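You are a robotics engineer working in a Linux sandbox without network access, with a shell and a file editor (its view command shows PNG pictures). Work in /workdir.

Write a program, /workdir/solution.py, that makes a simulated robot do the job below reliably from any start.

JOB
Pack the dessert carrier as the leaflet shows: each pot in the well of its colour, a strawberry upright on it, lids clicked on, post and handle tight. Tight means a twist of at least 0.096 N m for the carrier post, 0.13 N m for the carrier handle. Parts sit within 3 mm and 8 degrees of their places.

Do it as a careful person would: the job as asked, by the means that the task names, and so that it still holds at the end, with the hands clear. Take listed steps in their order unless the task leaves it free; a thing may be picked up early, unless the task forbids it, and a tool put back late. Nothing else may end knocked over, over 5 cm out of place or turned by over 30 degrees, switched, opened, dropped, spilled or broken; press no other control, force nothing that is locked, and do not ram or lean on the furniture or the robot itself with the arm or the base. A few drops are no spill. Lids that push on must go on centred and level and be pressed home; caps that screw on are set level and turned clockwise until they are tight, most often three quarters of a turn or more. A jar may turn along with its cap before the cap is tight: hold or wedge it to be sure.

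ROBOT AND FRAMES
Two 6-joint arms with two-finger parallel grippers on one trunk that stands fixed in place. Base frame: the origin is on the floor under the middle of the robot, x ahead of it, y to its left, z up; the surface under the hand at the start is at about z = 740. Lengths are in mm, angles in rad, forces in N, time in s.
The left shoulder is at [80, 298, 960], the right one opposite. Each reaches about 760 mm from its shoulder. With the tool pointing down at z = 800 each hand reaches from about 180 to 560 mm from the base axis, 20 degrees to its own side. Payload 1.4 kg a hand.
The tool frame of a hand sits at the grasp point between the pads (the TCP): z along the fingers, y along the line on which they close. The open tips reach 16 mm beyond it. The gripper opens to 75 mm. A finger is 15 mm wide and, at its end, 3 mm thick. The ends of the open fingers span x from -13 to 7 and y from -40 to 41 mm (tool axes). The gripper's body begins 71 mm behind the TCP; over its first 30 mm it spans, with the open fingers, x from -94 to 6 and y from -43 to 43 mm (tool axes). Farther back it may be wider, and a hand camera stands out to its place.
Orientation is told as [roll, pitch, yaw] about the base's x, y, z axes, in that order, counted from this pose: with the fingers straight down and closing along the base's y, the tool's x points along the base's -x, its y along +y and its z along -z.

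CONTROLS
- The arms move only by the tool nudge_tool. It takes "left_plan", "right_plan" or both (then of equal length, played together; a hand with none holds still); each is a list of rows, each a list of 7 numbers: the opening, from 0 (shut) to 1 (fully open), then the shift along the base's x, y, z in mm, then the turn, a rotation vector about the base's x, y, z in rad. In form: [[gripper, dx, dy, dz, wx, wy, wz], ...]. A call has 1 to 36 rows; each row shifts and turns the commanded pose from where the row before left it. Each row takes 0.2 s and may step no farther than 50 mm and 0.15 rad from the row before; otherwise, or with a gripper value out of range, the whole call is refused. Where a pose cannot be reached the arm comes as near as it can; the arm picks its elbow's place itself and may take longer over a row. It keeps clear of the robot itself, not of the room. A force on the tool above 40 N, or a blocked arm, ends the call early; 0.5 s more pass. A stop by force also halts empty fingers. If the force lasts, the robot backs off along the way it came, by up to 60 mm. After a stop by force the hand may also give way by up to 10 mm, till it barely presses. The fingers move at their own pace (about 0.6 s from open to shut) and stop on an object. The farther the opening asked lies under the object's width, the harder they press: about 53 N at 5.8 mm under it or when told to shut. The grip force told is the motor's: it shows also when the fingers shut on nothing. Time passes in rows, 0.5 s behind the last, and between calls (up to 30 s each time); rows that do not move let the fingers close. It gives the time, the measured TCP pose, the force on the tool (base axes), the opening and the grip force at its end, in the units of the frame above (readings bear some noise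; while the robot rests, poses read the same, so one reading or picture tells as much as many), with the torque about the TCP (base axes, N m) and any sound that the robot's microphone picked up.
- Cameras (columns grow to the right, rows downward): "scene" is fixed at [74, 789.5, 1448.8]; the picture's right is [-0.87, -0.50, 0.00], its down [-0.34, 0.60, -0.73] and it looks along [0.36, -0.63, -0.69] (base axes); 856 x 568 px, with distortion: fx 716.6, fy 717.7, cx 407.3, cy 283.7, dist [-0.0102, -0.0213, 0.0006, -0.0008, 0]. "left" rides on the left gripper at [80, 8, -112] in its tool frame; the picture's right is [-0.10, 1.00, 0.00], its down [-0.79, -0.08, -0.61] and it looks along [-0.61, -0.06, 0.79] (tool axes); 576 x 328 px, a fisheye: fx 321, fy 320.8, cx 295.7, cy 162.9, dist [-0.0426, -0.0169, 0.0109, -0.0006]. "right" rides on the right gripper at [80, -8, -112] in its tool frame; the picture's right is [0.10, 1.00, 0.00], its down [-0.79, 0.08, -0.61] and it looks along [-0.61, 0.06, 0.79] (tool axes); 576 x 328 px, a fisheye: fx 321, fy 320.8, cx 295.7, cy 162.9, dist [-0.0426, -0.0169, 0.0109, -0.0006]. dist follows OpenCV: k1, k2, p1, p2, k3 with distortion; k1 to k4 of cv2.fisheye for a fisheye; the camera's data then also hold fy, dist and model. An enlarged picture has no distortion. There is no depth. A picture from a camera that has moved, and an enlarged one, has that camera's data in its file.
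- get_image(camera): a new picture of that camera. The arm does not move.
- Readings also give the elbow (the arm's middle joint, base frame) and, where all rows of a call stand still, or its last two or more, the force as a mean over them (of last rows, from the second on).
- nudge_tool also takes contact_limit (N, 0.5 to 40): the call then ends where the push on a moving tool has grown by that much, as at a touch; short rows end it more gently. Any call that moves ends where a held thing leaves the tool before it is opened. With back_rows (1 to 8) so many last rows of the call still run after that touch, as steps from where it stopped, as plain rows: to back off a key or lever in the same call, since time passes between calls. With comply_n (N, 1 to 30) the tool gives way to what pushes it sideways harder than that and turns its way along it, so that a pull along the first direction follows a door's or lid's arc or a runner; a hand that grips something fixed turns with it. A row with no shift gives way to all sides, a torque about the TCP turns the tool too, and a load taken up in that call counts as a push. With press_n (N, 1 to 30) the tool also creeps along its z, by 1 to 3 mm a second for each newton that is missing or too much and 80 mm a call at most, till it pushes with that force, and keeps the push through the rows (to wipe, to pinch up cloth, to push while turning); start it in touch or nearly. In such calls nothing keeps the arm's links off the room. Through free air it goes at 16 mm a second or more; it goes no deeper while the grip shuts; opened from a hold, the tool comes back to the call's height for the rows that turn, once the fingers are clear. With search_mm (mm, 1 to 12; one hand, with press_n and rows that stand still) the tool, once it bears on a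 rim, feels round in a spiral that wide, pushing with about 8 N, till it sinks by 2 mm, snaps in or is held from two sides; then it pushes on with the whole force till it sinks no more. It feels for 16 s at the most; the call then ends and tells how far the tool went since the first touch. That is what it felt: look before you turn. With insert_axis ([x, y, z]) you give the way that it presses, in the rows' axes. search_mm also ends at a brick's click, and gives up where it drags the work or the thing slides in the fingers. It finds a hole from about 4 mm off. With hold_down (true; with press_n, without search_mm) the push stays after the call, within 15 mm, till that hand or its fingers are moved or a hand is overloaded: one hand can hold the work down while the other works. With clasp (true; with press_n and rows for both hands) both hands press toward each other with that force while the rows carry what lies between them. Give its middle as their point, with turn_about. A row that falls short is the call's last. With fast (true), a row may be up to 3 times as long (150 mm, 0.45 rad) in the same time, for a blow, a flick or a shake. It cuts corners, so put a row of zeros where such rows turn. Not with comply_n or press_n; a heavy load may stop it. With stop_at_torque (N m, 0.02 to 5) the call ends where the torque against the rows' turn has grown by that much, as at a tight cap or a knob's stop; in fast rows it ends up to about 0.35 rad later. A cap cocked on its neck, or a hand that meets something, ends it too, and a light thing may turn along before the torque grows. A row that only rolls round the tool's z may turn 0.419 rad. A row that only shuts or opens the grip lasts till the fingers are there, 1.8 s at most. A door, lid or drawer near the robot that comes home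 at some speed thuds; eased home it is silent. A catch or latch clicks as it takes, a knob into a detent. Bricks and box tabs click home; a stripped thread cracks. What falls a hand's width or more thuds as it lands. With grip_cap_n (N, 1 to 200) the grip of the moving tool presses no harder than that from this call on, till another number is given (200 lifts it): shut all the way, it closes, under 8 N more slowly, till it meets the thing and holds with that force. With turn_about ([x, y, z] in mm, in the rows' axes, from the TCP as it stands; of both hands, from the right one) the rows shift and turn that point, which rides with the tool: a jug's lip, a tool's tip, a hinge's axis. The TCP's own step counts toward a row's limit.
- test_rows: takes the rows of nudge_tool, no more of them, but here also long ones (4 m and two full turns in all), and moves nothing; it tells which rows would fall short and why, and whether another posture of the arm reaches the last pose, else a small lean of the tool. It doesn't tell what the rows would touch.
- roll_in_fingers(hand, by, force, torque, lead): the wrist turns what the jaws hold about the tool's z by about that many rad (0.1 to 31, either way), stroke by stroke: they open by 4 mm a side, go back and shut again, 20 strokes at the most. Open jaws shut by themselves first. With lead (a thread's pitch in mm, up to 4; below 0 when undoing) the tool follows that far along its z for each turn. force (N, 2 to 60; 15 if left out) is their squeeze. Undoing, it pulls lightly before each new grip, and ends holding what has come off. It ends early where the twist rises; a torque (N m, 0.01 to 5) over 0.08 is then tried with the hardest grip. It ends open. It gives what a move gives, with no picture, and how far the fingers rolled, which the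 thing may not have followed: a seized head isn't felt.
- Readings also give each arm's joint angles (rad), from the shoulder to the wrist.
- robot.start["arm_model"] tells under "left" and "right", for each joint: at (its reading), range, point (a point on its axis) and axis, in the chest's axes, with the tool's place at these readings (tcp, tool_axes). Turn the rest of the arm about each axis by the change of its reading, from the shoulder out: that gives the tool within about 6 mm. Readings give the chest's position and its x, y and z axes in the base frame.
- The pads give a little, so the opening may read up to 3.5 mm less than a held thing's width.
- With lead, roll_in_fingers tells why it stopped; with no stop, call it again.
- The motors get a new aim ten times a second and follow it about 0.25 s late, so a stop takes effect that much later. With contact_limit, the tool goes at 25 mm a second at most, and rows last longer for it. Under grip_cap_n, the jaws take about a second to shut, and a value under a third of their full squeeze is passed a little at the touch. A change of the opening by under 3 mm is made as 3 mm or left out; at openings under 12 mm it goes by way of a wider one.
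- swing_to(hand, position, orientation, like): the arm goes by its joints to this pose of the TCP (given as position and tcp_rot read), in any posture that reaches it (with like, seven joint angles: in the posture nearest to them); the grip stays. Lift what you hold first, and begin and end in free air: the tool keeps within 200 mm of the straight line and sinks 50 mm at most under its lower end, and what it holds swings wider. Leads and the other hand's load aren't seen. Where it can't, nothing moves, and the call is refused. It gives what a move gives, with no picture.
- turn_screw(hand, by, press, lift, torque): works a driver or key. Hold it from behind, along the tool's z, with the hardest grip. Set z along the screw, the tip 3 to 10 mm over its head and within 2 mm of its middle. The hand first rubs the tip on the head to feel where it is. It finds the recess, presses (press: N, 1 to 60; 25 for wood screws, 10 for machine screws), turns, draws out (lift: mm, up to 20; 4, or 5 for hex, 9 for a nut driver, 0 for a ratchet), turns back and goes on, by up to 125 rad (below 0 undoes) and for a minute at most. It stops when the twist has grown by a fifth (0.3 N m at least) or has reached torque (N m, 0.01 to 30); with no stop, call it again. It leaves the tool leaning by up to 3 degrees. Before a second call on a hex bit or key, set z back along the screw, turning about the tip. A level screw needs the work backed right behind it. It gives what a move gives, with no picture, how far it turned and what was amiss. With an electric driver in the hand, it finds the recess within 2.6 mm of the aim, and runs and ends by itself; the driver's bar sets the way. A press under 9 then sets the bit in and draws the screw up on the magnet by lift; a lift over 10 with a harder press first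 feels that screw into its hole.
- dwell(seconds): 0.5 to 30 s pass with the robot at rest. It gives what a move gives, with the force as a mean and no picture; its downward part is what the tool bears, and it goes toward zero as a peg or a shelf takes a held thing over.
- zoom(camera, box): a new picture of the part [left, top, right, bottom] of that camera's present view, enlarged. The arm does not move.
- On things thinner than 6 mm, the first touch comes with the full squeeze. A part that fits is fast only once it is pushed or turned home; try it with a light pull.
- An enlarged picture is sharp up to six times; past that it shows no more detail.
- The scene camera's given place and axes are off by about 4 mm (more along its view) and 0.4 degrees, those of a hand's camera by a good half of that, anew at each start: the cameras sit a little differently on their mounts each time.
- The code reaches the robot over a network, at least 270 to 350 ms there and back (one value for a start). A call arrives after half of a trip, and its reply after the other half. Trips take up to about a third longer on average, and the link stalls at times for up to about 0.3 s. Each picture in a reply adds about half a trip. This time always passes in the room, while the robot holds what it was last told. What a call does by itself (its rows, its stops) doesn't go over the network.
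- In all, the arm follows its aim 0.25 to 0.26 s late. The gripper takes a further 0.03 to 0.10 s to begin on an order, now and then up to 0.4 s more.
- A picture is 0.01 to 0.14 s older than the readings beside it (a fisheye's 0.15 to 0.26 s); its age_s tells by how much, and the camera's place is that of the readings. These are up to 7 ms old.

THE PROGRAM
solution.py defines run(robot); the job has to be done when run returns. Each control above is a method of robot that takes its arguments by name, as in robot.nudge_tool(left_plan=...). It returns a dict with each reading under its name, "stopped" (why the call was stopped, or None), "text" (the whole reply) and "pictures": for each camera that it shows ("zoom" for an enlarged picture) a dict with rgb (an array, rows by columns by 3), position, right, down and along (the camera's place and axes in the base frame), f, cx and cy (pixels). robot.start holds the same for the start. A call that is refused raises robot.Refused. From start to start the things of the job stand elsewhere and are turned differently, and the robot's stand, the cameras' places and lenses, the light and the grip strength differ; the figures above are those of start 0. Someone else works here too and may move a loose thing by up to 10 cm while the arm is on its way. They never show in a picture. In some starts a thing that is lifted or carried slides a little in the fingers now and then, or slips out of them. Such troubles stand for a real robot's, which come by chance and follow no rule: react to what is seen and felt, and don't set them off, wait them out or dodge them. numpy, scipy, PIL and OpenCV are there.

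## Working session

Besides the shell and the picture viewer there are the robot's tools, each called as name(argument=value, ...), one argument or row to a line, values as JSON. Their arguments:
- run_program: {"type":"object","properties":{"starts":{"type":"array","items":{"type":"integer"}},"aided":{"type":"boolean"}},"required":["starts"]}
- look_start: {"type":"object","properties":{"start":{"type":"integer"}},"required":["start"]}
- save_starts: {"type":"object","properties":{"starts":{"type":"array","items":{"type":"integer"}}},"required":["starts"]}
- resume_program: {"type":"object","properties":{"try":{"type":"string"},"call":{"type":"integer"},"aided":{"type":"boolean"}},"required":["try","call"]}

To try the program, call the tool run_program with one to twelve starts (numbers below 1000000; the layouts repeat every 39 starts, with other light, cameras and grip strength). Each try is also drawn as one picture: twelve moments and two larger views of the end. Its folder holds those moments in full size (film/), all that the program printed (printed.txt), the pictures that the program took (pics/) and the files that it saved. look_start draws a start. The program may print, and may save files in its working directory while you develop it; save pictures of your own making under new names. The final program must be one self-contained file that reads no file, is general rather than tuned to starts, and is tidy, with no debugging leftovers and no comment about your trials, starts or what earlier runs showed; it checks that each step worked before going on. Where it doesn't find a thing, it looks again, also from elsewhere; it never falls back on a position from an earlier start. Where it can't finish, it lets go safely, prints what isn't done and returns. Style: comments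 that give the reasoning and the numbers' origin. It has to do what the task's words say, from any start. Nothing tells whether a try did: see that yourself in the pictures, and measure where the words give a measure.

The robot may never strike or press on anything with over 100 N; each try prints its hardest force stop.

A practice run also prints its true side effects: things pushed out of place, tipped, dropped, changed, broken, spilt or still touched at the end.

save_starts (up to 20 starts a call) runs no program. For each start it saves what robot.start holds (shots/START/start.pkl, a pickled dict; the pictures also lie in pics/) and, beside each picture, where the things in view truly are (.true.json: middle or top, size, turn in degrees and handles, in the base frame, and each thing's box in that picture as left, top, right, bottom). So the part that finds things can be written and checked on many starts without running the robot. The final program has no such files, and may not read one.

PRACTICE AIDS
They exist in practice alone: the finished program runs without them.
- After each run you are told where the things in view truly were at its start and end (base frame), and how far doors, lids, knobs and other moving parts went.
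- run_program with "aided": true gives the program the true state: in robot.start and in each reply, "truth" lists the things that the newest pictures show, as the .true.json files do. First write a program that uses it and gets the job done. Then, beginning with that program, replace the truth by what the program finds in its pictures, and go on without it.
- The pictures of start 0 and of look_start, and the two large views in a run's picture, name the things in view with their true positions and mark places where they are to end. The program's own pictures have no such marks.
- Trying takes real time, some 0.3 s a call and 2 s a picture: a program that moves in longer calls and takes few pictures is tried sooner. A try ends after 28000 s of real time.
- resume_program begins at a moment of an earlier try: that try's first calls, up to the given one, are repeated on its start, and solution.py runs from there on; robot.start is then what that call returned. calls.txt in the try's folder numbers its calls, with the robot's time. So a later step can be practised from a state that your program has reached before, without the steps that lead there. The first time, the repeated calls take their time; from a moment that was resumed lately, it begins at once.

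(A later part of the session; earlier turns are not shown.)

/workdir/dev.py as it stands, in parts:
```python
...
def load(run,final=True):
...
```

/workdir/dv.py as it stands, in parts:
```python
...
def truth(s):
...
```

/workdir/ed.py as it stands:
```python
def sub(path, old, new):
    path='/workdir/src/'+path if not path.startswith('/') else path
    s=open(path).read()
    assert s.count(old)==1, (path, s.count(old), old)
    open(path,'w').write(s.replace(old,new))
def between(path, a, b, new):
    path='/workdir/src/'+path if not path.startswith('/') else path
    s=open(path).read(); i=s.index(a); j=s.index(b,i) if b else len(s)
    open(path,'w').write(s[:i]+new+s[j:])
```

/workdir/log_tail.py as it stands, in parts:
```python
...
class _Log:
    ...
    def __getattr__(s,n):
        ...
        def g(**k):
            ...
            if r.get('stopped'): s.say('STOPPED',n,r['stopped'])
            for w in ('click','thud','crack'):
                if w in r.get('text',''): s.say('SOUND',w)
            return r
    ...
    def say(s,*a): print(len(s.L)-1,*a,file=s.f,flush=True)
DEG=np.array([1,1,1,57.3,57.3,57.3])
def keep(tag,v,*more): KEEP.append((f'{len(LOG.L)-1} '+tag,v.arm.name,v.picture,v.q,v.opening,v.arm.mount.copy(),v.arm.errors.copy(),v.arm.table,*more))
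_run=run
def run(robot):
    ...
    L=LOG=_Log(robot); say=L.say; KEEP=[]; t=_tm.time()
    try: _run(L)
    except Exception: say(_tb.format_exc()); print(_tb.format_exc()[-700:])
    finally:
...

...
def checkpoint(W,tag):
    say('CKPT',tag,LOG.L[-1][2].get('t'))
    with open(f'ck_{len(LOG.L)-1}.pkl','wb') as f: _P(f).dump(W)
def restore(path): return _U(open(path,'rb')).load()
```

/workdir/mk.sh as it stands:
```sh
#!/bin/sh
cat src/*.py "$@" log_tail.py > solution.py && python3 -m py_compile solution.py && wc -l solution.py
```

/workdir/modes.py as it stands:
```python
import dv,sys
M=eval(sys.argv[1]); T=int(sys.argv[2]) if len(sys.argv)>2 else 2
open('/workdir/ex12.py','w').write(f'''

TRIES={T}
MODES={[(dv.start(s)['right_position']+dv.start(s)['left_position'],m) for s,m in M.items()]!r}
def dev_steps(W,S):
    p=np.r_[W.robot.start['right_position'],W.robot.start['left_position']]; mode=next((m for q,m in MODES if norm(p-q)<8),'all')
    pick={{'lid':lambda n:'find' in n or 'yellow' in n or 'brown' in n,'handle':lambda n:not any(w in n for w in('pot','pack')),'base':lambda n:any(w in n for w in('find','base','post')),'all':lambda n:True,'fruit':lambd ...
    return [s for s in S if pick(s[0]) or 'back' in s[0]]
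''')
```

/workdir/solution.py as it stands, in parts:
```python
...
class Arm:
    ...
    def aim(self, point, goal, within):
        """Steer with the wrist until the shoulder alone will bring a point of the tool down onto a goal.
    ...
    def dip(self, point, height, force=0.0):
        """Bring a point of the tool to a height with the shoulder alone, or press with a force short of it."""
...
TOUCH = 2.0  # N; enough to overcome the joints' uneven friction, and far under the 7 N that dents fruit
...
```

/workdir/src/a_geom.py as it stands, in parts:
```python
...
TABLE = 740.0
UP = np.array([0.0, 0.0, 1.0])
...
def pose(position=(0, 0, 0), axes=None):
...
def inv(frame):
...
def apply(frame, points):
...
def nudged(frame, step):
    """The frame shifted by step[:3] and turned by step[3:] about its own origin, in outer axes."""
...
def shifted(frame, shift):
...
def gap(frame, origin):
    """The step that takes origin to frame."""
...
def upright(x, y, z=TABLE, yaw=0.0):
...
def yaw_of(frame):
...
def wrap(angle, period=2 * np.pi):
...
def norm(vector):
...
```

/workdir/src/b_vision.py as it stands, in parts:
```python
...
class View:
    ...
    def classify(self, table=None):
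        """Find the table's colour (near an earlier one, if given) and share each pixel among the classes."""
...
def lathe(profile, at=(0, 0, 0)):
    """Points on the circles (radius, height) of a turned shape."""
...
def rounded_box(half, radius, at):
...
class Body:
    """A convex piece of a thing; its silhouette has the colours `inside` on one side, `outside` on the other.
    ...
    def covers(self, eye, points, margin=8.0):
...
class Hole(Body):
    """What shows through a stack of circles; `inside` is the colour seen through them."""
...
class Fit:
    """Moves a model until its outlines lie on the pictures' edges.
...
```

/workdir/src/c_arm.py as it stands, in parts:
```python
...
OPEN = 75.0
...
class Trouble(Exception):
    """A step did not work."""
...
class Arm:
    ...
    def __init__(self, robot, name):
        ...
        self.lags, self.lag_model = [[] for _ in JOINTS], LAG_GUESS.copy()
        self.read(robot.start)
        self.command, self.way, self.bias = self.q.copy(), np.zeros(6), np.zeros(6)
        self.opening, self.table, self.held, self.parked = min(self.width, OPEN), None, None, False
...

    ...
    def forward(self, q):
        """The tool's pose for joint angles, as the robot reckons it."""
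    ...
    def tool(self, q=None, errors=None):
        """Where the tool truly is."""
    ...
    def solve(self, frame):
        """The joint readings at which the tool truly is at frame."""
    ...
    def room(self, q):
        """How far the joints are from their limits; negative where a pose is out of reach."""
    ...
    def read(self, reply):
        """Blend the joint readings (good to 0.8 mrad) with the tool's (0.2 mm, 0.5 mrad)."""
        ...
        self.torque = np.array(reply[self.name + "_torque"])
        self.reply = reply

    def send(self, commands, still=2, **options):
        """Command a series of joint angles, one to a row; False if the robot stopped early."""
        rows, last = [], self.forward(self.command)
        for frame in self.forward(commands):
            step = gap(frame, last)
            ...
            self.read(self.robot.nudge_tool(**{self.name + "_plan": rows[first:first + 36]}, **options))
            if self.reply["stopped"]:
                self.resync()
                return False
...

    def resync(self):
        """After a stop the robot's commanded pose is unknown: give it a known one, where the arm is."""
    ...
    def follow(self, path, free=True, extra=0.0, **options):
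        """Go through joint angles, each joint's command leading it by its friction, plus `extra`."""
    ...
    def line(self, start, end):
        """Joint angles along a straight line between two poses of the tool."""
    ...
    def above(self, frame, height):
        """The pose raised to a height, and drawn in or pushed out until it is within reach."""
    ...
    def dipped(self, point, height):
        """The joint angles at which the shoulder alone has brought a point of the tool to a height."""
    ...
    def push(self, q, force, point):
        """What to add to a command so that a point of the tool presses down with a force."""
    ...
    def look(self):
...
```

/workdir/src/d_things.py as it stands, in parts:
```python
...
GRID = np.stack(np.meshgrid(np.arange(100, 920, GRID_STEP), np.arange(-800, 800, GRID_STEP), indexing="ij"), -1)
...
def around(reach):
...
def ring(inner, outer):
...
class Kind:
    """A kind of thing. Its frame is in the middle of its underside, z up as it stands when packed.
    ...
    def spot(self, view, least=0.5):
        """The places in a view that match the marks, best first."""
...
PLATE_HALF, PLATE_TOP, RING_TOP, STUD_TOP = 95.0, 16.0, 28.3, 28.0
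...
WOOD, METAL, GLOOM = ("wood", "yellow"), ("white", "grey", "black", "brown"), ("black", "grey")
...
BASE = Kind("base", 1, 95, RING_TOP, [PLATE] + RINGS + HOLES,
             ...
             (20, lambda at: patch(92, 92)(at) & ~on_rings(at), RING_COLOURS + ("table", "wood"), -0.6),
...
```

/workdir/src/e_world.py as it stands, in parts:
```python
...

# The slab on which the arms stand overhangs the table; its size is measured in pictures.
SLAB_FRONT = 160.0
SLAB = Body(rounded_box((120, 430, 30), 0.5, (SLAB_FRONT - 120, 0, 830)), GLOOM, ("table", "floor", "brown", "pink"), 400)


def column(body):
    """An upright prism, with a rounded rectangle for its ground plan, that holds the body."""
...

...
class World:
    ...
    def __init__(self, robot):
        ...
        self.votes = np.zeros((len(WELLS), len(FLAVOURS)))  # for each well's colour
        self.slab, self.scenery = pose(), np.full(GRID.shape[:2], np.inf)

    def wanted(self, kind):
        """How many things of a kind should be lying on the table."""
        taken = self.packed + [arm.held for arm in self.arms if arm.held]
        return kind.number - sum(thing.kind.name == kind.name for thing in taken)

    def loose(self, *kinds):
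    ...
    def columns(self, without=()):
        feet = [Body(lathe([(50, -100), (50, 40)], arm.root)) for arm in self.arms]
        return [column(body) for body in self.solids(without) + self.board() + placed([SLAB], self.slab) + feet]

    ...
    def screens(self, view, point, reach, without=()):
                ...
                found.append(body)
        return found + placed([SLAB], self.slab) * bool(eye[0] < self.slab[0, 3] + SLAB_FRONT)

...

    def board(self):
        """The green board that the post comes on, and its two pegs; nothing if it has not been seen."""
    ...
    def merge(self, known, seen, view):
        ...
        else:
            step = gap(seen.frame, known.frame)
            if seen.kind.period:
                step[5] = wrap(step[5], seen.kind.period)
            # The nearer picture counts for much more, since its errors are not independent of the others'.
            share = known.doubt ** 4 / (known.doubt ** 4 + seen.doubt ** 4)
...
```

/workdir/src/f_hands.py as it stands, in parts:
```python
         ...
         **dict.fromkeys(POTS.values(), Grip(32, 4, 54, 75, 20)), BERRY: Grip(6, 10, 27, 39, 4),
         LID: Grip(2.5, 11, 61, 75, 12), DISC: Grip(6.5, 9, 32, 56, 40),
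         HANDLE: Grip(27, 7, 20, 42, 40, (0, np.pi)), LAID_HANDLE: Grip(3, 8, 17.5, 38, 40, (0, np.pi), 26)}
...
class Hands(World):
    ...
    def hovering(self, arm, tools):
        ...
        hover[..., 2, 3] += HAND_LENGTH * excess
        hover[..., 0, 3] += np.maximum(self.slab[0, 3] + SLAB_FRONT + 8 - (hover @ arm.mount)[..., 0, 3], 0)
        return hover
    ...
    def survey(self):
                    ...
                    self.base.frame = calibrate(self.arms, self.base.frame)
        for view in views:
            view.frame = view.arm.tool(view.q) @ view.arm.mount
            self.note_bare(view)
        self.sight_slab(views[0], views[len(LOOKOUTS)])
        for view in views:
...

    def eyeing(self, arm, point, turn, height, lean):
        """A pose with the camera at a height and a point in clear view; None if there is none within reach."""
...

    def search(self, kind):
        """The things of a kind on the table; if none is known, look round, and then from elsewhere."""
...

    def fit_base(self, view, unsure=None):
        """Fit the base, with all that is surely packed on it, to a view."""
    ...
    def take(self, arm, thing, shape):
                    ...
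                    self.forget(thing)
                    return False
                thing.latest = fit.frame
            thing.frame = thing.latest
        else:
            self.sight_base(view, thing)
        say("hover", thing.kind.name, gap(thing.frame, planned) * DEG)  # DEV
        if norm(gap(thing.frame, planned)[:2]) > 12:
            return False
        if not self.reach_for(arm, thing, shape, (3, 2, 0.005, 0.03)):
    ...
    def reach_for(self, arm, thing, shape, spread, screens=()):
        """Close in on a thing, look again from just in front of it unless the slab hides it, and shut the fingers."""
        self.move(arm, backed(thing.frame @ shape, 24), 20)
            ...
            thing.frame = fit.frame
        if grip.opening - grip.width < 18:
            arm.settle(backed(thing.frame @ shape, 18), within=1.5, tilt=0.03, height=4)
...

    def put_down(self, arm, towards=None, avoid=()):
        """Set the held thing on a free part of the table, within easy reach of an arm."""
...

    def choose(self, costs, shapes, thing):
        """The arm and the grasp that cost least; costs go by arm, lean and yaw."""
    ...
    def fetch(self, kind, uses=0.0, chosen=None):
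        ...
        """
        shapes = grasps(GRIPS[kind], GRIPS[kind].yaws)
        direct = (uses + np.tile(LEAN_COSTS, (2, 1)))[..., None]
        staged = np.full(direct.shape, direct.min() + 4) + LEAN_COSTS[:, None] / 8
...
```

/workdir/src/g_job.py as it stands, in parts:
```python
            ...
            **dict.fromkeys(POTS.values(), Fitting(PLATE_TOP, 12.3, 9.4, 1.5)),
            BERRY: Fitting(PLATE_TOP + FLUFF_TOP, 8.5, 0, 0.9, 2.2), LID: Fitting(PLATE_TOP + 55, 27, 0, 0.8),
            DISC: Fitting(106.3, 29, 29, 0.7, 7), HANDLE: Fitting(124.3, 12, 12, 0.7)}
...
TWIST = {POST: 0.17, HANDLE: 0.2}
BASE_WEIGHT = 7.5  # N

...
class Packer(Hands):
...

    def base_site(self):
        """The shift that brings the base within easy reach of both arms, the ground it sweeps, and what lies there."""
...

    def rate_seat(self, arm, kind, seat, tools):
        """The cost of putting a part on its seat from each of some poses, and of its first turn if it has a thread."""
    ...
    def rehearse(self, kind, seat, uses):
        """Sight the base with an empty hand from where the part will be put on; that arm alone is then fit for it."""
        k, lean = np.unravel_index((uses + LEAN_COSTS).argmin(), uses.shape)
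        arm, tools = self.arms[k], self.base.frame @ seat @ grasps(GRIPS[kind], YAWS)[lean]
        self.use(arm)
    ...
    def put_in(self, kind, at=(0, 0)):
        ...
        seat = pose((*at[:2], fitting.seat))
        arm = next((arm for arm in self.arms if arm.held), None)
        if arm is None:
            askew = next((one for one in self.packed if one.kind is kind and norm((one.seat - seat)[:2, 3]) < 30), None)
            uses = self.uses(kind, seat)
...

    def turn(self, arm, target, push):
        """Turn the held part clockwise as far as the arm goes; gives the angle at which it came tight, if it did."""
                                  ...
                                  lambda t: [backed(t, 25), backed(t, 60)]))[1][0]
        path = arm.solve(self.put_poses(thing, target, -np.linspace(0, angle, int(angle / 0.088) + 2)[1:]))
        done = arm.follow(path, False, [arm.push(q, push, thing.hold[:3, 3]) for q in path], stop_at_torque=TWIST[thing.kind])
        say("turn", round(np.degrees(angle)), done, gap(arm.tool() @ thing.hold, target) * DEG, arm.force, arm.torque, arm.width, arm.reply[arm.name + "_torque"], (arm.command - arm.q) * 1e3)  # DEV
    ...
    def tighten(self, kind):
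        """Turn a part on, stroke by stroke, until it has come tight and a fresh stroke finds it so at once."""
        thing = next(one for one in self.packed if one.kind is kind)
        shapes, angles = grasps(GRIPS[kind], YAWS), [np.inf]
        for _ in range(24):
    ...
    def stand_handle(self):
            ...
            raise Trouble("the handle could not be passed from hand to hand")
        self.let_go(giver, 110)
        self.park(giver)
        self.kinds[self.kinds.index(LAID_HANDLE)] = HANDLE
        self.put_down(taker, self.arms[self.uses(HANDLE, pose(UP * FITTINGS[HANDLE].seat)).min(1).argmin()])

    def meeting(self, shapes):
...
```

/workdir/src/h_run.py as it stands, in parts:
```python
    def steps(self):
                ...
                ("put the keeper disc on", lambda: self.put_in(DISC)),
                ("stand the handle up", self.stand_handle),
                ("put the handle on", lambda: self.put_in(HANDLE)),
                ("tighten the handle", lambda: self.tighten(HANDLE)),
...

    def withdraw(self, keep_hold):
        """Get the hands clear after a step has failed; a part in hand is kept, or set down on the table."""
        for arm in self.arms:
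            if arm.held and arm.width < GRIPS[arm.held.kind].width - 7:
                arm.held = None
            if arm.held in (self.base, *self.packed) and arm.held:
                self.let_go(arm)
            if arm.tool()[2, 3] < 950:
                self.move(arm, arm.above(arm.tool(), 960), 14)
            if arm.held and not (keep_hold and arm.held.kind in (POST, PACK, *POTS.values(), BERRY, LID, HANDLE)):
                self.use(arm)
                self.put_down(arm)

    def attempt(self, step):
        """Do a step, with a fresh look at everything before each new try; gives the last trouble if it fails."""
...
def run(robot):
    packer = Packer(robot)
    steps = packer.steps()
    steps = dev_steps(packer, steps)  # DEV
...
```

```bash
cd /workdir && python3 - <<'E'
from ed import *
between('d_things.py','LID = Kind(','DISC = Kind(','''LID = Kind("lid", 4, 30.5, 38,
           [Body(lathe([(30.6, 0), (30.6, 10.3), (29.9, 11.3)]), ("white", "grey"), faint=True),
            Hole(lathe([(23.9, 9.8), (23.9, 11.3)]), None, ("white",), 36)],
           [(11, ring(24, 30), ("white",), 1.2), (11, ring(0, 18), ("white",), -0.6), (11, ring(35, 42), ("white",), -0.6)],
           [Body(lathe([(30.5, 0), (30.5, 11)])), Body(lathe([(25, 11), (24, 30), (12, 38)]))])
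''')
E
cat > t_det.py <<'E'
exec(open('dev.py').read()); import dv
K=eval(sys.argv[1]); word=sys.argv[2]; G=[];B=[]
for run in sys.argv[3:]:
    s=int(run.split('start')[1])%39; V,_=load(run); V=[v for v in V if 'survey' in v.tag]
    T=np.array([t['centre'][:2] for t in dv.truth(s) if word in t['name']])
    for v in V:
        v.classify(v.tab)
        for sc,fr in K.spot(v,0.5):
            f=locate(v,K,fr,(6,1.5,.005,.1),(6,4,2.5)); d=norm(f.frame[:2,3]-T).min()
            (G if d<45 else B).append((sc,f.support,f.count,norm(f.frame[:3,3]-v.frame[:3,3]),*f.frame[:2,3]))
G,B=np.array(G),np.array(B); print(len(G),np.percentile(G[:,:4],[2,10,25,50],axis=0)); print(len(B)); print(B[np.argsort(-B[:,1])][:14])
E
python3 t_det.py LID lid 015_start8 015_start9 015_start10 015_start12 015_start23 015_start33
```

```text
242 [[  0.54   0.36  15.   385.82]
 [  0.73   0.43  29.1  410.84]
 [  0.94   0.52  39.25 445.53]
 [  1.04   0.64  50.   495.77]]
39
[[   0.67    0.58   55.    776.27  839.43  497.69]
 [   0.64    0.58   55.    662.87  761.09  569.44]
 [   0.78    0.57   39.    699.69  847.51  468.76]
 [   0.54    0.57   54.    795.79  854.8   505.04]
 [   0.57    0.57   54.    705.25  793.75  612.59]
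 [   0.58    0.54   51.    682.86  805.2   583.52]
 [   0.56    0.53   24.    693.26  837.44  496.57]
 [   0.61    0.43   41.    652.12  769.82  540.69]
 [   0.5     0.43   12.    649.57  704.45  119.83]
 [   0.51    0.43   40.    778.49  817.19    9.34]
 [   0.5     0.42   26.    555.27  684.82 -106.  ]
 [   0.51    0.42   10.    642.57  661.38  199.07]
 [   0.54    0.4    20.    573.63  577.78   30.44]
 [   0.51    0.39   16.    572.89  556.53  -14.21]]
```

```bash
cd /workdir && python3 - <<'E'
from ed import *
# ---- arm
sub('c_arm.py','''        rows, last = [], self.forward(self.command)
''','''        # Rows are steps, so a pose that the robot can't take would leave all the later ones astray.
        path = np.vstack([self.command, commands])
        if self.room(path).min() < min(self.room(self.command), 0) - 0.1 or abs(np.diff(path, axis=0)).max() > 0.8:
            raise Trouble(f"the {self.name} arm can't go that way")
        rows, last = [], self.forward(self.command)
''')
sub('c_arm.py','''            if self.reply["stopped"]:
                self.resync()''','''            if self.reply["stopped"] or "short by" in self.reply["text"]:
                self.resync()''')
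sub('c_arm.py','''        self.reply = reply

    def send(''','''        self.reply, self.snapped = reply, self.snapped or "snap" in str(reply.get("heard"))

    def send(''')
sub('c_arm.py','''        self.read(robot.start)
''','''        self.snapped = False
        self.read(robot.start)
''')
# ---- world
between('e_world.py','# The slab on which the arms stand','def column(body)','''# The slab on which the arms stand overhangs the table; its size is measured in pictures.
SLAB_FRONT, SLAB_END = 160.0, 430.0
SLAB = Body(rounded_box((120, SLAB_END, 30), 0.5, (SLAB_FRONT - 120, 0, 830)), GLOOM, ("table", "floor", "brown", "pink"), 400)


''')
sub('e_world.py','''        self.slab, self.scenery = pose(), np.full(GRID.shape[:2], np.inf)''','''        self.scenery = np.full(GRID.shape[:2], np.inf)  # how far off the leaflet and the like are''')
sub('e_world.py','''self.board() + placed([SLAB], self.slab) + feet]''','''self.board() + placed([SLAB], pose((3, 0, 0))) + feet]''')
sub('e_world.py','''found + placed([SLAB], self.slab) * bool(eye[0] < self.slab[0, 3] + SLAB_FRONT)''','''found + [SLAB] * bool(eye[0] < SLAB_FRONT)''')
sub('e_world.py','''            step = gap(seen.frame, known.frame)
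            if seen.kind.period:
                step[5] = wrap(step[5], seen.kind.period)
''','''            turn, period = yaw_of(seen.frame) - yaw_of(known.frame), seen.kind.period
            seen.frame = seen.frame @ upright(0, 0, 0, (wrap(turn, period) if period else 0) - turn)
            step = gap(seen.frame, known.frame)
''')
sub('e_world.py','''        taken = self.packed + [arm.held for arm in self.arms if arm.held]
''','''        taken = self.packed + [arm.held for arm in self.arms if arm.held]
        taken += [thing for thing in self.sighted if thing.kind is HANDLE and kind is LAID_HANDLE]
''')
sub('e_world.py','''    def board(self):''','''    def note_lifted(self, thing):
        """Where a thing stood on the table itself, the table is bare."""
        if thing.frame[2, 3] < TABLE + 3:
            self.bare[beside(GRID, column(thing.solids()[0])) < 9] = 1

    def board(self):''')
# ---- hands
sub('f_hands.py','np.maximum(self.slab[0, 3] + SLAB_FRONT + 8 - ','np.maximum(SLAB_FRONT + 11 - ')
between('f_hands.py','''        for view in views:
            view.frame = view.arm.tool(view.q) @ view.arm.mount
            self.note_bare(view)
''','''    def eyeing(''','''        for view in views[0], views[len(LOOKOUTS)]:
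            self.sight_slab(view)
        self.base.frame = calibrate(self.arms, self.base.frame)
        for view in views:
            view.frame = view.arm.tool(view.q) @ view.arm.mount
            self.note_bare(view)
        for view in views:
            keep("survey", view)  # DEV
            self.observe(view)
        self.map_scenery()
        say("world", [(t.kind.name[:4], *map(int, t.frame[:3, 3]), t.trust) for t in self.sighted], self.base.frame[:2, 3])  # DEV

    @staticmethod
    def sight_slab(view):
        """The base alone leaves the map up to 2 cm adrift; the slab's corners, whose places are known, anchor it."""
        view.frame = view.arm.tool(view.q) @ view.arm.mount
        corner = pose((SLAB_FRONT, -view.arm.side * SLAB_END, 830))
        fit = Fit(lambda x: [(view, inv(view.frame) @ nudged(corner, x) @ inv(corner), [SLAB], [])], np.zeros(6),
                  [20, 20, 10, 0.02, 0.02, 0.03], (24, 12, 6, 3, 2))
        say("slab", round(fit.support, 2), fit.count, fit.x * DEG)  # DEV
        if fit.count > 50:
            note_sighting(view, nudged(corner, fit.x), fit.cover, corner)

''')
between('f_hands.py','    def search(self, kind):','    def fit_base(','''    def search(self, *kinds):
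        """The things of some kinds on the table; if none is known, look round, and then from elsewhere."""
        for places in (LOOKOUTS, OTHER_LOOKOUTS):
            for arm in sorted(self.arms, key=lambda one: one.parked):
                for place in places:
                    if not self.loose(*kinds):
                        self.observe(*self.scan(arm, [place]))
        if not self.loose(*kinds):
            raise Trouble(f"no {kinds[0].name} is to be seen")
        return self.loose(*kinds)

''')
sub('f_hands.py','''        if norm(gap(thing.frame, planned)[:2]) > 12:
            return False''','''        if norm(gap(thing.frame, planned)[:2]) > 12 or abs(gap(thing.frame, planned)[5]) > 0.25:
            return False''')
sub('f_hands.py','''            return False
        self.forget(thing)
        return True
''','''            return False
        if thing in self.sighted:
            self.note_lifted(thing)
            self.forget(thing)
        return True
''')
between('f_hands.py','''        """Close in on a thing, look again''','''        if grip.opening - grip.width < 18:''','''        """Close in on a thing, look again from just in front of it, and shut the fingers."""
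        self.move(arm, backed(thing.frame @ shape, 24), 20)
        view, grip = arm.look(), GRIPS[thing.kind]
        fit = self.sight(view, thing, spread, screens)
        keep("near " + thing.kind.name, view, fit.frame, fit.seen)  # DEV
        say("near", round(fit.support, 2), fit.count, fit.x * DEG)  # DEV
        eye, rim = view.frame[:3, 3], apply(thing.frame, lathe([(thing.kind.radius, 0)]))
        hidden = eye[0] < SLAB_FRONT and SLAB.covers(eye, rim).any()
        if fit.support > 0.35 and not hidden:
            thing.frame = fit.frame
        elif not hidden and (eye - thing.middle())[2] > 0.35 * norm(eye - thing.middle()):  # a grazing view proves nothing
            return False
''')
sub('f_hands.py','''LID: Grip(2.5, 11, 61, 75, 12)''','''LID: Grip(3.5, 11, 61, 75, 4)''')
between('f_hands.py','    def put_down(self, arm','    def choose(','''    def free_place(self, arm, towards, avoid):
        """The best pose on the table for the held thing: easy for this arm to put it in, and for another to take it from."""
        thing = arm.held
        places = self.free_places(thing.kind.radius, avoid)
        own, other = (norm(places - one.root[:2]) for one in (arm, towards))
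        costs = (abs(other - 380) + 2 * np.maximum(own - 480, 0) + 0.2 * norm(places - arm.tool()[:2, 3])) / 100
        shapes, best = grasps(GRIPS[thing.kind], GRIPS[thing.kind].yaws[::1 + 2 * (not thing.kind.period)]), (BLOCKED, None)
        for tried in range(60):
            if not len(places) or best[0] < costs.min() + 1.5 + 0.2 * tried:
                break
            target = upright(*places[costs.argmin()])
            rates = self.rate_put(arm, thing.kind, target, self.put_poses(thing, target), 10)
            for k in np.argsort(rates)[:9 if thing.kind.period else 1]:
                frame = target @ upright(0, 0, 0, YAWS[k])
                if costs.min() + rates[k] < best[0]:
                    again = (self.rate_pick(towards, thing, frame @ shapes) + LEAN_COSTS[:, None] / 4).min()
                    best = min(best, (costs.min() + rates[k] + again, frame), key=lambda one: one[0])
            far = norm(places - target[:2, 3]) > 35
            places, costs = places[far], costs[far]
        say("place", thing.kind.name, round(best[0], 1), tried, best[1] is not None and best[1][:2, 3])  # DEV
        if best[1] is None:
            raise Trouble(f"there is no room to put the {thing.kind.name} down")
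        return best[1]

    def put_down(self, arm, towards=None, avoid=()):
        """Set the held thing on a free part of the table, within easy reach of an arm."""
        self.use(arm)
        thing, frame = arm.held, self.free_place(arm, towards or arm, avoid)
        self.travel(arm, raised(frame @ inv(thing.hold), 22))
        self.check_hold(arm)
        self.sight_held(arm.look())
        self.lower(arm, frame)
        self.let_go(arm)
        thing.frame, thing.trust, thing.doubt = upright(*thing.frame[:2, 3], yaw=yaw_of(thing.frame)), 2.5, 3
        self.sighted.append(thing)

    def empty_hands(self, but=None):
        """Put down what the hands hold, except a thing of one kind; gives the arm that holds that."""
        for arm in self.arms:
            if arm.held and arm.held.kind is not but:
                self.put_down(arm)
        return next((arm for arm in self.arms if arm.held), None)

''')
sub('f_hands.py','''        shapes = grasps(GRIPS[kind], GRIPS[kind].yaws)
        direct =''','''        self.empty_hands()
        shapes = grasps(GRIPS[kind], GRIPS[kind].yaws)
        direct =''')
# ---- job
sub('g_job.py','LID: Fitting(PLATE_TOP + 55, 27, 0, 0.8)','LID: Fitting(PLATE_TOP + 51, 31, 9, 0.8)')
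between('g_job.py','    def base_site(self):','    def rate_seat(','''    def sweeping(self, shift):
        """The ground that the base sweeps on a shift."""
        centre, *plan = column(self.base.solids()[0])
        return [(centre + share * shift, *plan) for share in np.linspace(0, 1, 8)]

    def base_site(self):
        """The shift that brings the base within easy reach of both arms, and the things that lie in its way."""
        plate, light = column(self.base.solids()[0]), self.light_things()
        taken = ~self.table_top() & (norm(GRID - plate[0]) < 420) & (beside(GRID, plate) > 14)
        for thing in light:
            taken &= norm(GRID - thing.frame[:2, 3]) > thing.kind.radius + 16
        points = np.vstack([[thing.frame[:2, 3] for thing in light] or np.zeros((0, 2)), GRID[taken]])
        needed = np.r_[[thing.kind.radius + 12 for thing in light], np.full(taken.sum(), 6)]
        needed = np.minimum(needed, beside(points, plate) - 2)  # what is close already may stay so
        best = np.inf, None
        for shift in sorted(around(240)[::3, ::3].reshape(-1, 2), key=norm):
            reach = np.array([norm(plate[0] + shift - arm.root[:2]) for arm in self.arms])
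            # Beyond 470 mm an arm can't give the handle half a turn; each thing moved is some risk.
            cost = ((np.maximum(reach - 450, 0) / 60) ** 2).sum() + 20 * (reach.min() > 470) + 1.5 * shift.any() + norm(shift) / 200
            if cost < best[0]:
                met = np.min([beside(points, one) for one in self.sweeping(shift)], 0) < needed
                if not met[len(light):].any() and cost + 1.5 * met.sum() < best[0]:
                    best = cost + 1.5 * met.sum(), (shift, list(itertools.compress(light, met)))
        say("site", round(best[0], 1), plate[0], best[1][0], [t.kind.name for t in best[1][1]])  # DEV
        return best[1]

    def draw_base_near(self):
        """If the base stands too far off, clear its way and carry it by its stud, just off the table."""
        self.empty_hands()
        shapes = grasps(GRIPS[BASE], YAWS)
        for _ in range(4):
            shift, in_way = self.base_site()
            if not shift.any():
                return
            goal = shifted(self.base.frame, [*shift, 0])
            for thing in in_way:
                self.put_down(self.fetch(thing.kind, chosen=thing), avoid=self.sweeping(shift))
            costs = np.array([self.rate_pick(arm, self.base, self.base.frame @ shapes)
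                              + self.rate(arm, goal @ shapes, OPEN / 2, self.columns([self.base]), lambda t: [backed(t, 60)])
                              for arm in self.arms])
            arm, shape = self.choose(costs + LEAN_COSTS[:, None], shapes, self.base)
            if self.take(arm, self.base, shape):
                self.note_lifted(self.base)
                start, end = arm.tool(), shifted(arm.tool(), [*shift, 0])
                stations = [start, raised(start, 10), raised(end, 10), end]
                path = np.vstack([arm.q, arm.q, *(arm.line(*leg) for leg in itertools.pairwise(stations))])
                path = np.vstack([path, path[-1], path[-1]])
                borne = np.minimum(np.arange(len(path)), np.arange(len(path))[::-1]).clip(0, 3) / 3
                bear = [arm.push(q, -BASE_WEIGHT * share, self.base.hold[:3, 3]) for q, share in zip(path, borne)]
                done = arm.follow(path, False, bear)
                say("carried", done, gap(arm.tool(), end) * DEG, arm.force, arm.width)  # DEV
                self.let_go(arm, 70)
                self.move_base(upright(*self.base.frame[:2, 3], yaw=yaw_of(self.base.frame)))
                self.sight_base(arm.look())
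                if norm(gap(self.base.frame, goal)[:2]) < 15:
                    return
        raise Trouble("the carrier base could not be brought within reach")

''')
sub('g_job.py','''        k, lean = np.unravel_index((uses + LEAN_COSTS).argmin(), uses.shape)
        arm, tools =''','''        part = self.search(kind)[0]
        picks = [self.rate_pick(arm, part, part.frame @ grasps(GRIPS[kind], YAWS)).min(1).clip(0, 4) for arm in self.arms]
        k, lean = np.unravel_index((uses + picks + LEAN_COSTS).argmin(), uses.shape)
        arm, tools =''')
between('g_job.py','''        arm = next((arm for arm in self.arms if arm.held), None)
        if arm is None:
            askew''','''    def turn(self, arm''','''        arm = self.empty_hands(but=kind)
        if arm is None:
            askew = next((one for one in self.packed if one.kind is kind and norm((one.seat - seat)[:2, 3]) < 30), None)
            uses = self.uses(kind, seat)
            if kind is DISC and not askew:
                self.rehearse(kind, seat, uses)
            arm = self.fetch(kind, uses, askew)
        target = self.present(arm, seat)
        if kind is LID:
            self.click(arm, target)
        else:
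            self.lower(arm, target, fitting.entry, fitting.within)
        if kind in TWIST:
            self.start_thread(arm, target)
        self.release(arm, seat)

    def click(self, arm, target):
        """Set a lid on its pot with a grip too soft to bend it, then grip it firmly and press until it snaps home."""
        point, arm.snapped = arm.held.hold[:3, 3], False
        self.lower(arm, raised(target, 4), 0, FITTINGS[LID].within)
        for force in (4, 6, 9, 12, 15, 18, 22):
            if arm.snapped or self.height_over(arm, target) < -7:
                break
            if force == 9:
                arm.grip(0, 25)
            q = arm.dipped(point, apply(arm.tool(), point)[2] - 1)
            arm.follow([q, q], False, arm.push(q, force, point))
            say("press", force, gap(arm.tool() @ arm.held.hold, target) * DEG, arm.force, arm.width, arm.snapped)  # DEV
        if not arm.snapped:
            raise Trouble("the lid does not click on")

''')
sub('g_job.py','''        path = arm.solve(self.put_poses(thing, target, -np.linspace(0, angle, int(angle / 0.088) + 2)[1:]))
''','''        path = arm.solve(self.put_poses(thing, target, -np.linspace(0, angle, int(angle / TURN_STEP[thing.kind]) + 2)[1:]))
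''')
sub('g_job.py','''BASE_WEIGHT =''','''# rad a row. A stop comes a row late: on the smooth post the pads slip, but the handle has to be turned slowly.
TURN_STEP = {POST: 0.088, HANDLE: 0.035}
BASE_WEIGHT =''')
sub('g_job.py','''        thing = next(one for one in self.packed if one.kind is kind)
''','''        self.empty_hands()
        thing = next(one for one in self.packed if one.kind is kind)
''')
sub('g_job.py','''        self.kinds[self.kinds.index(LAID_HANDLE)] = HANDLE
        self.put_down(taker, self.arms[self.uses(HANDLE, pose(UP * FITTINGS[HANDLE].seat)).min(1).argmin()])
''','''        uses = self.uses(HANDLE, pose(UP * FITTINGS[HANDLE].seat))
        say("uses", uses)  # DEV
        if uses[self.arms.index(taker), LEANS == 0] > uses.min() + 2:
            self.put_down(taker, self.arms[uses.min(1).argmin()])

    def put_handle_on(self):
        if self.wanted(HANDLE) and self.search(HANDLE, LAID_HANDLE)[0].kind is LAID_HANDLE:
            self.stand_handle()
        self.put_in(HANDLE)
''')
sub('g_job.py','''        self.let_go(giver, 110)
''','''        self.kinds = KINDS + [HANDLE]
        self.let_go(giver, 110)
''')
sub('h_run.py','''                ("stand the handle up", self.stand_handle),
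                ("put the handle on", lambda: self.put_in(HANDLE)),''','''                ("put the handle on", self.put_handle_on),''')
between('h_run.py','    def withdraw(','    def attempt(','''    def withdraw(self, keep_hold):
        """Get the hands clear after a step has failed; a part in hand is kept, or set down on the table."""
        for arm in self.arms:
            if arm.held and arm.width < GRIPS[arm.held.kind].width - 7:
                arm.held = None
            if arm.held and arm.held in (self.base, *self.packed):
                self.let_go(arm)
            if arm.tool()[2, 3] < 950:
                self.move(arm, arm.above(arm.tool(), 960), 14)
        for arm in self.arms:
            if arm.held and (not keep_hold or arm.held.kind in (DISC, LAID_HANDLE)):  # the disc would hide the base
                self.put_down(arm)

''')
sub('h_run.py','''    packer = Packer(robot)
''','''    packer = Packer(robot) if "arm_model" in robot.start else dev_restore(robot)  # DEV
''')
E
grep -n "self.slab" src/*.py; sed -n '/def run/,$p' src/h_run.py
```

```text
def run(robot):
    packer = Packer(robot) if "arm_model" in robot.start else dev_restore(robot)  # DEV
    steps = packer.steps()
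    steps = dev_steps(packer, steps)  # DEV
    for index, (_, step) in enumerate(steps):
        trouble = packer.attempt(step)
        checkpoint(packer, _)  # DEV
        if trouble:
            try:
                packer.withdraw(keep_hold=False)
                packer.park(*packer.arms)
            except (Trouble, robot.Refused) as error:
                print(f"The hands could not be drawn back: {error}.")
            print(f"Stopped because {trouble}. Not done: {'; '.join(name for name, _ in steps[index:])}.")
            return
    print("The carrier is packed.")
```

```bash
cd /workdir && python3 - <<'E'
from ed import *
sub('h_run.py','''    packer = Packer(robot) if "arm_model" in robot.start else dev_restore(robot)  # DEV
''','''    packer = Packer(robot)
''')
sub('g_job.py','''        self.lower(arm, raised(target, 4), 0, FITTINGS[LID].within)
''','''        self.move(arm, raised(target @ inv(arm.held.hold), 15), 14)
        arm.aim(point, target[:3, 3] + 9 * UP, FITTINGS[LID].within)
        arm.dip(point, target[2, 3] + 3, TOUCH)
        say("dip", gap(arm.tool() @ arm.held.hold, target) * DEG, arm.force, arm.width)  # DEV
''')
s=open('log_tail.py').read()
s=s.replace("""    try: _run(L)
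""","""    if 'arm_model' not in robot.start:
        def init(s,r):
            s.__dict__.update(restore(RESUME).__dict__)
            for a in s.arms: a.snapped=False
        Packer.__init__=init
    try: _run(L)
""").replace("for w in ('click','thud','crack'):\n                if w in r.get('text',''): s.say('SOUND',w)","if r.get('heard'): s.say('SOUND',r['heard'])\n            if 'short by' in r.get('text',''): s.say('SHORT',r['text'][r['text'].index('short by')-90:][:120])")
s=s.replace("    say('CKPT',tag,LOG.L[-1][2].get('t'))\n","    say('CKPT',tag,LOG.L[-1][2].get('t')); W.dev_last=tag\n")
open('log_tail.py','w').write(s)
open('modes.py','w').write('''import dv,sys
M=eval(sys.argv[1]); T=int(sys.argv[2]) if len(sys.argv)>2 else 2; R=sys.argv[3] if len(sys.argv)>3 else ''
open('/workdir/ex12.py','w').write(f\'\'\'

TRIES={T}; RESUME='/workdir/runs/{R}'
MODES={[(dv.start(s)['right_position']+dv.start(s)['left_position'],m) for s,m in M.items()]!r}
def dev_steps(W,S):
    p=np.r_[W.robot.start['right_position'],W.robot.start['left_position']]; mode=next((m for q,m in MODES if norm(p-q)<8),'all')
    if hasattr(W,'dev_last'): S=S[[n for n,_ in S].index(W.dev_last)+1:]; mode=MODES[0][1] if MODES else 'all'
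    pick={{'lid':lambda n:'find' in n or 'yellow' in n or 'brown' in n,'handle':lambda n:not any(w in n for w in('pot','pack')),'base':lambda n:any(w in n for w in('find','base','post')),'all':lambda n:True,'fruit':lambda n:'find' in n or 'pot' in n,'find':lambda n:'find' in n}}[mode]
    return [s for s in S if pick(s[0]) or 'back' in s[0]]
\'\'\')
''')
E
grep -n "heard" log_tail.py; python3 modes.py "{8:'lid',9:'lid',23:'handle',10:'handle',33:'base',12:'base'}" 2 && ./mk.sh ex12.py && python3 -m pyflakes solution.py 2>/dev/null | head
```

```text
12:            if r.get('heard'): s.say('SOUND',r['heard'])
2114 solution.py
```

run_program(
  starts=[8,23,10,33,12],
)

```text
start 8: the program ran to its end; ended at 530 s after 246 calls; force stops 0; side effects: none; picture: runs/016_start8/film.png
truly, at the start (base frame, mm): carrier base middle [375.0, -35.0, 754.0], turned -55.0 degrees; strawberry fluff pot middle [319.0, 392.0, 770.0], turned 106.0 degrees; small strawberry middle [405.0, 167.0, 755.0], turned 113.0 degrees; lemon fluff pot middle [532.0, 290.0, 770.0], turned -57.0 degrees; small strawberry middle [331.0, 208.0, 761.0], turned -43.0 degrees; chocolate fluff pot middle [530.0, 202.0, 770.0], turned 109.0 degrees; small strawberry middle [406.0, 347.0, 755.0], turned 98.0 degrees; blueberry fluff pot middle [566.0, 83.0, 770.0], turned -14.0 degrees; small strawberry middle [240.0, 144.0, 755.0], turned 15.0 degrees; cool pack middle [466.0, 431.0, 774.0], turned -56.0 degrees; keeper disc middle [560.0, -286.0, 749.0], turned -91.0 degrees; dome lid middle [241.0, -230.0, 759.0], turned 107.0 degrees; dome lid middle [282.0, -340.0, 759.0], turned -97.0 degrees; dome lid middle [380.0, -216.0, 759.0], turned -90.0 degrees;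 dome lid middle [405.0, -320.0, 759.0], turned 50.0 degrees; carrier post middle [358.0, -481.0, 808.0], turned -71.0 degrees
truly, at the end (base frame, mm): carrier base middle [375.0, -35.0, 754.0], turned -55.0 degrees; strawberry fluff pot middle [319.0, 392.0, 770.0], turned 106.0 degrees; small strawberry middle [437.0, -47.0, 822.0], turned 50.0 degrees; lemon fluff pot middle [363.0, -101.0, 785.0], turned -25.0 degrees; small strawberry middle [363.0, -100.0, 822.0], turned -19.0 degrees; chocolate fluff pot middle [440.0, -46.0, 785.0], turned 14.0 degrees; small strawberry middle [406.0, 347.0, 755.0], turned 98.0 degrees; blueberry fluff pot middle [566.0, 83.0, 770.0], turned -14.0 degrees; small strawberry middle [240.0, 144.0, 755.0], turned 15.0 degrees; cool pack middle [466.0, 431.0, 774.0], turned -56.0 degrees; keeper disc middle [560.0, -286.0, 749.0], turned -91.0 degrees; dome lid middle [241.0, -230.0, 759.0], turned 107.0 degrees; dome lid middle [282.0, -340.0, 759.0], turned -97.0 degrees; dome lid middle [440.0, -46.0, 826.0], turned 23.0 degrees; dome lid middle [363.0, -101.0, 826.0], turned 125.0 degrees; carrier post middle [358.0, -481.0, 808.0], turned -71.0 degrees
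T 156 the right arm was stopped on its way: stopped in row 6 (right hand): the held thing left the tool; the commanded pose is now the measured one
The carrier is packed.
real 442 cpu 58 calls 247

start 23: the program ran to its end; ended at 1065 s after 424 calls; force stops 0; side effects: none; picture: runs/016_start23/film.png
truly, at the start (base frame, mm): carrier base middle [326.0, 66.0, 754.0], turned 109.0 degrees; strawberry fluff pot middle [432.0, 336.0, 770.0], turned -47.0 degrees; small strawberry middle [439.0, 501.0, 755.0], turned -112.0 degrees; lemon fluff pot middle [520.0, 318.0, 770.0], turned -106.0 degrees; small strawberry middle [430.0, 242.0, 755.0], turned -165.0 degrees; chocolate fluff pot middle [508.0, 214.0, 770.0], turned -130.0 degrees; small strawberry middle [551.0, 108.0, 755.0], turned -69.0 degrees; blueberry fluff pot middle [335.0, 295.0, 770.0], turned 12.0 degrees; small strawberry middle [219.0, 225.0, 761.0], turned 39.0 degrees; cool pack middle [257.0, 495.0, 774.0], turned 95.0 degrees; keeper disc middle [510.0, -179.0, 749.0], turned -90.0 degrees; dome lid middle [260.0, -150.0, 759.0], turned 173.0 degrees; dome lid middle [454.0, -457.0, 759.0], turned 2.0 degrees; dome lid middle [345.0, -122.0, 759.0], turned 11.0 degrees; dome lid middle [544.0, 29.0, 759.0], turned 145.0 degrees; carrier post middle [331.0, -317.0, 808.0], turned -88.0 degrees
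truly, at the end (base frame, mm): carrier base middle [327.0, 66.0, 754.0], turned 109.0 degrees; strawberry fluff pot middle [432.0, 336.0, 770.0], turned -47.0 degrees; small strawberry middle [439.0, 501.0, 755.0], turned -112.0 degrees; lemon fluff pot middle [520.0, 318.0, 770.0], turned -106.0 degrees; small strawberry middle [430.0, 242.0, 755.0], turned -165.0 degrees; chocolate fluff pot middle [508.0, 214.0, 770.0], turned -130.0 degrees; small strawberry middle [551.0, 108.0, 755.0], turned -69.0 degrees; blueberry fluff pot middle [335.0, 295.0, 770.0], turned 12.0 degrees; small strawberry middle [219.0, 225.0, 761.0], turned 39.0 degrees; cool pack middle [257.0, 495.0, 774.0], turned 95.0 degrees; keeper disc middle [326.0, 66.0, 855.0], turned -53.0 degrees; dome lid middle [260.0, -150.0, 759.0], turned 173.0 degrees; dome lid middle [454.0, -457.0, 759.0], turned 2.0 degrees; dome lid middle [345.0, -122.0, 759.0], turned 11.0 degrees; dome lid middle [544.0, 29.0, 759.0], turned 145.0 degrees; carrier post middle [327.0, 66.0, 816.0], turned 51.0 degrees
The carrier is packed.
real 824 cpu 44 calls 425

start 10: the program ran to its end; ended at 1021 s after 394 calls; force stops 0; side effects: none; picture: runs/016_start10/film.png
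truly, at the start (base frame, mm): carrier base middle [294.0, 18.0, 754.0], turned -149.0 degrees; strawberry fluff pot middle [510.0, -44.0, 770.0], turned 32.0 degrees; small strawberry middle [418.0, 344.0, 755.0], turned -140.0 degrees; lemon fluff pot middle [553.0, 351.0, 770.0], turned 82.0 degrees; small strawberry middle [493.0, 163.0, 755.0], turned -47.0 degrees; chocolate fluff pot middle [338.0, 303.0, 770.0], turned 53.0 degrees; small strawberry middle [484.0, 438.0, 755.0], turned 79.0 degrees; blueberry fluff pot middle [474.0, 53.0, 770.0], turned 21.0 degrees; small strawberry middle [444.0, 212.0, 755.0], turned -91.0 degrees; cool pack middle [290.0, 464.0, 774.0], turned -175.0 degrees; keeper disc middle [540.0, -196.0, 749.0], turned -90.0 degrees; dome lid middle [230.0, -242.0, 759.0], turned -133.0 degrees; dome lid middle [234.0, -496.0, 759.0], turned 47.0 degrees; dome lid middle [374.0, -254.0, 759.0], turned -80.0 degrees; dome lid middle [507.0, -416.0, 759.0], turned 99.0 degrees; carrier post middle [244.0, -370.0, 808.0], turned -90.0 degrees
truly, at the end (base frame, mm): carrier base middle [299.0, 33.0, 754.0], turned -173.0 degrees; strawberry fluff pot middle [510.0, -44.0, 770.0], turned 32.0 degrees; small strawberry middle [418.0, 344.0, 755.0], turned -140.0 degrees; small strawberry middle [493.0, 163.0, 755.0], turned -47.0 degrees; chocolate fluff pot middle [338.0, 303.0, 770.0], turned 53.0 degrees; small strawberry middle [484.0, 438.0, 755.0], turned 79.0 degrees; blueberry fluff pot middle [474.0, 53.0, 770.0], turned 21.0 degrees; small strawberry middle [444.0, 212.0, 755.0], turned -91.0 degrees; cool pack middle [290.0, 464.0, 774.0], turned -175.0 degrees; keeper disc middle [300.0, 33.0, 855.0], turned -74.0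 degrees; dome lid middle [230.0, -242.0, 759.0], turned -133.0 degrees; dome lid middle [234.0, -496.0, 759.0], turned 47.0 degrees; dome lid middle [374.0, -254.0, 759.0], turned -80.0 degrees; dome lid middle [507.0, -416.0, 759.0], turned 99.0 degrees; carrier post middle [299.0, 33.0, 816.0], turned 88.0 degrees; carrier handle middle [299.0, 33.0, 886.0], turned 94.0 degrees
The carrier is packed.
real 808 cpu 43 calls 395

start 33: the program ran to its end; ended at 747 s after 340 calls; force stops 0; side effects: none; picture: runs/016_start33/film.png
truly, at the start (base frame, mm): carrier base middle [626.0, 54.0, 754.0], turned -88.0 degrees; strawberry fluff pot middle [377.0, 128.0, 770.0], turned -20.0 degrees; small strawberry middle [496.0, 521.0, 755.0], turned 134.0 degrees; lemon fluff pot middle [536.0, 347.0, 770.0], turned -4.0 degrees; small strawberry middle [432.0, 487.0, 755.0], turned -163.0 degrees; chocolate fluff pot middle [551.0, 254.0, 770.0], turned -26.0 degrees; small strawberry middle [488.0, 449.0, 755.0], turned 148.0 degrees; blueberry fluff pot middle [675.0, 278.0, 770.0], turned 98.0 degrees; small strawberry middle [465.0, 119.0, 755.0], turned -156.0 degrees; cool pack middle [629.0, 409.0, 774.0], turned -67.0 degrees; keeper disc middle [648.0, -209.0, 749.0], turned -73.0 degrees; dome lid middle [460.0, 15.0, 759.0], turned 10.0 degrees; dome lid middle [370.0, 31.0, 759.0], turned -111.0 degrees; dome lid middle [375.0, -139.0, 759.0], turned -112.0 degrees; dome lid middle [467.0, -232.0, 759.0], turned -101.0 degrees; carrier post middle [389.0, -364.0, 808.0], turned -90.0 degrees
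truly, at the end (base frame, mm): carrier base middle [404.0, 13.0, 754.0], turned -89.0 degrees; strawberry fluff pot middle [419.0, 173.0, 770.0], turned -10.0 degrees; small strawberry middle [496.0, 521.0, 755.0], turned 134.0 degrees; lemon fluff pot middle [536.0, 347.0, 770.0], turned -4.0 degrees; small strawberry middle [432.0, 487.0, 755.0], turned -163.0 degrees; chocolate fluff pot middle [551.0, 254.0, 770.0], turned -26.0 degrees; small strawberry middle [488.0, 449.0, 755.0], turned 148.0 degrees; blueberry fluff pot middle [675.0, 278.0, 770.0], turned 98.0 degrees; small strawberry middle [453.0, 232.0, 755.0], turned -86.0 degrees; cool pack middle [403.0, 13.0, 789.0], turned -116.0 degrees; keeper disc middle [648.0, -209.0, 749.0], turned -73.0 degrees; dome lid middle [468.0, 299.0, 759.0], turned 60.0 degrees; dome lid middle [465.0, -144.0, 759.0], turned -131.0 degrees; dome lid middle [375.0, -139.0, 759.0], turned -112.0 degrees; dome lid middle [467.0, -232.0, 759.0], turned -101.0 degrees; carrier post middle [404.0, 13.0, 816.0], turned 51.0 degrees
The carrier is packed.
real 554 cpu 50 calls 341

start 12: the program ran to its end; ended at 644 s after 280 calls; force stops 0; side effects: none; picture: runs/016_start12/film.png
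truly, at the start (base frame, mm): carrier base middle [524.0, 50.0, 754.0], turned -90.0 degrees; strawberry fluff pot middle [557.0, 399.0, 770.0], turned 21.0 degrees; small strawberry middle [548.0, 313.0, 755.0], turned -127.0 degrees; lemon fluff pot middle [484.0, 534.0, 770.0], turned 90.0 degrees; small strawberry middle [382.0, 325.0, 761.0], turned -175.0 degrees; chocolate fluff pot middle [693.0, 203.0, 770.0], turned -179.0 degrees; small strawberry middle [728.0, 282.0, 755.0], turned -24.0 degrees; blueberry fluff pot middle [597.0, 212.0, 770.0], turned -150.0 degrees; small strawberry middle [346.0, 145.0, 755.0], turned 52.0 degrees; cool pack middle [628.0, 492.0, 774.0], turned -52.0 degrees; keeper disc middle [592.0, -167.0, 749.0], turned 107.0 degrees; dome lid middle [476.0, -451.0, 759.0], turned 85.0 degrees; dome lid middle [433.0, -104.0, 759.0], turned 86.0 degrees; dome lid middle [371.0, -13.0, 759.0], turned 6.0 degrees; dome lid middle [418.0, -204.0, 759.0], turned -8.0 degrees; carrier post middle [394.0, -320.0, 808.0], turned -90.0 degrees
truly, at the end (base frame, mm): carrier base middle [403.0, 3.0, 754.0], turned -90.0 degrees; strawberry fluff pot middle [557.0, 399.0, 770.0], turned 21.0 degrees; small strawberry middle [548.0, 313.0, 755.0], turned -127.0 degrees; lemon fluff pot middle [484.0, 534.0, 770.0], turned 90.0 degrees; small strawberry middle [383.0, 324.0, 761.0], turned -175.0 degrees; chocolate fluff pot middle [693.0, 203.0, 770.0], turned -179.0 degrees; small strawberry middle [728.0, 282.0, 755.0], turned -24.0 degrees; blueberry fluff pot middle [597.0, 212.0, 770.0], turned -150.0 degrees; small strawberry middle [346.0, 145.0, 755.0], turned 52.0 degrees; cool pack middle [403.0, 2.0, 789.0], turned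 -159.0 degrees; keeper disc middle [592.0, -167.0, 749.0], turned 107.0 degrees; dome lid middle [476.0, -451.0, 759.0], turned 85.0 degrees; dome lid middle [349.0, -150.0, 759.0], turned 96.0 degrees; dome lid middle [407.0, 465.0, 759.0], turned 76.0 degrees; dome lid middle [418.0, -204.0, 759.0], turned -8.0 degrees; carrier post middle [403.0, 3.0, 816.0], turned 41.0 degrees
The carrier is packed.
real 470 cpu 43 calls 281
```

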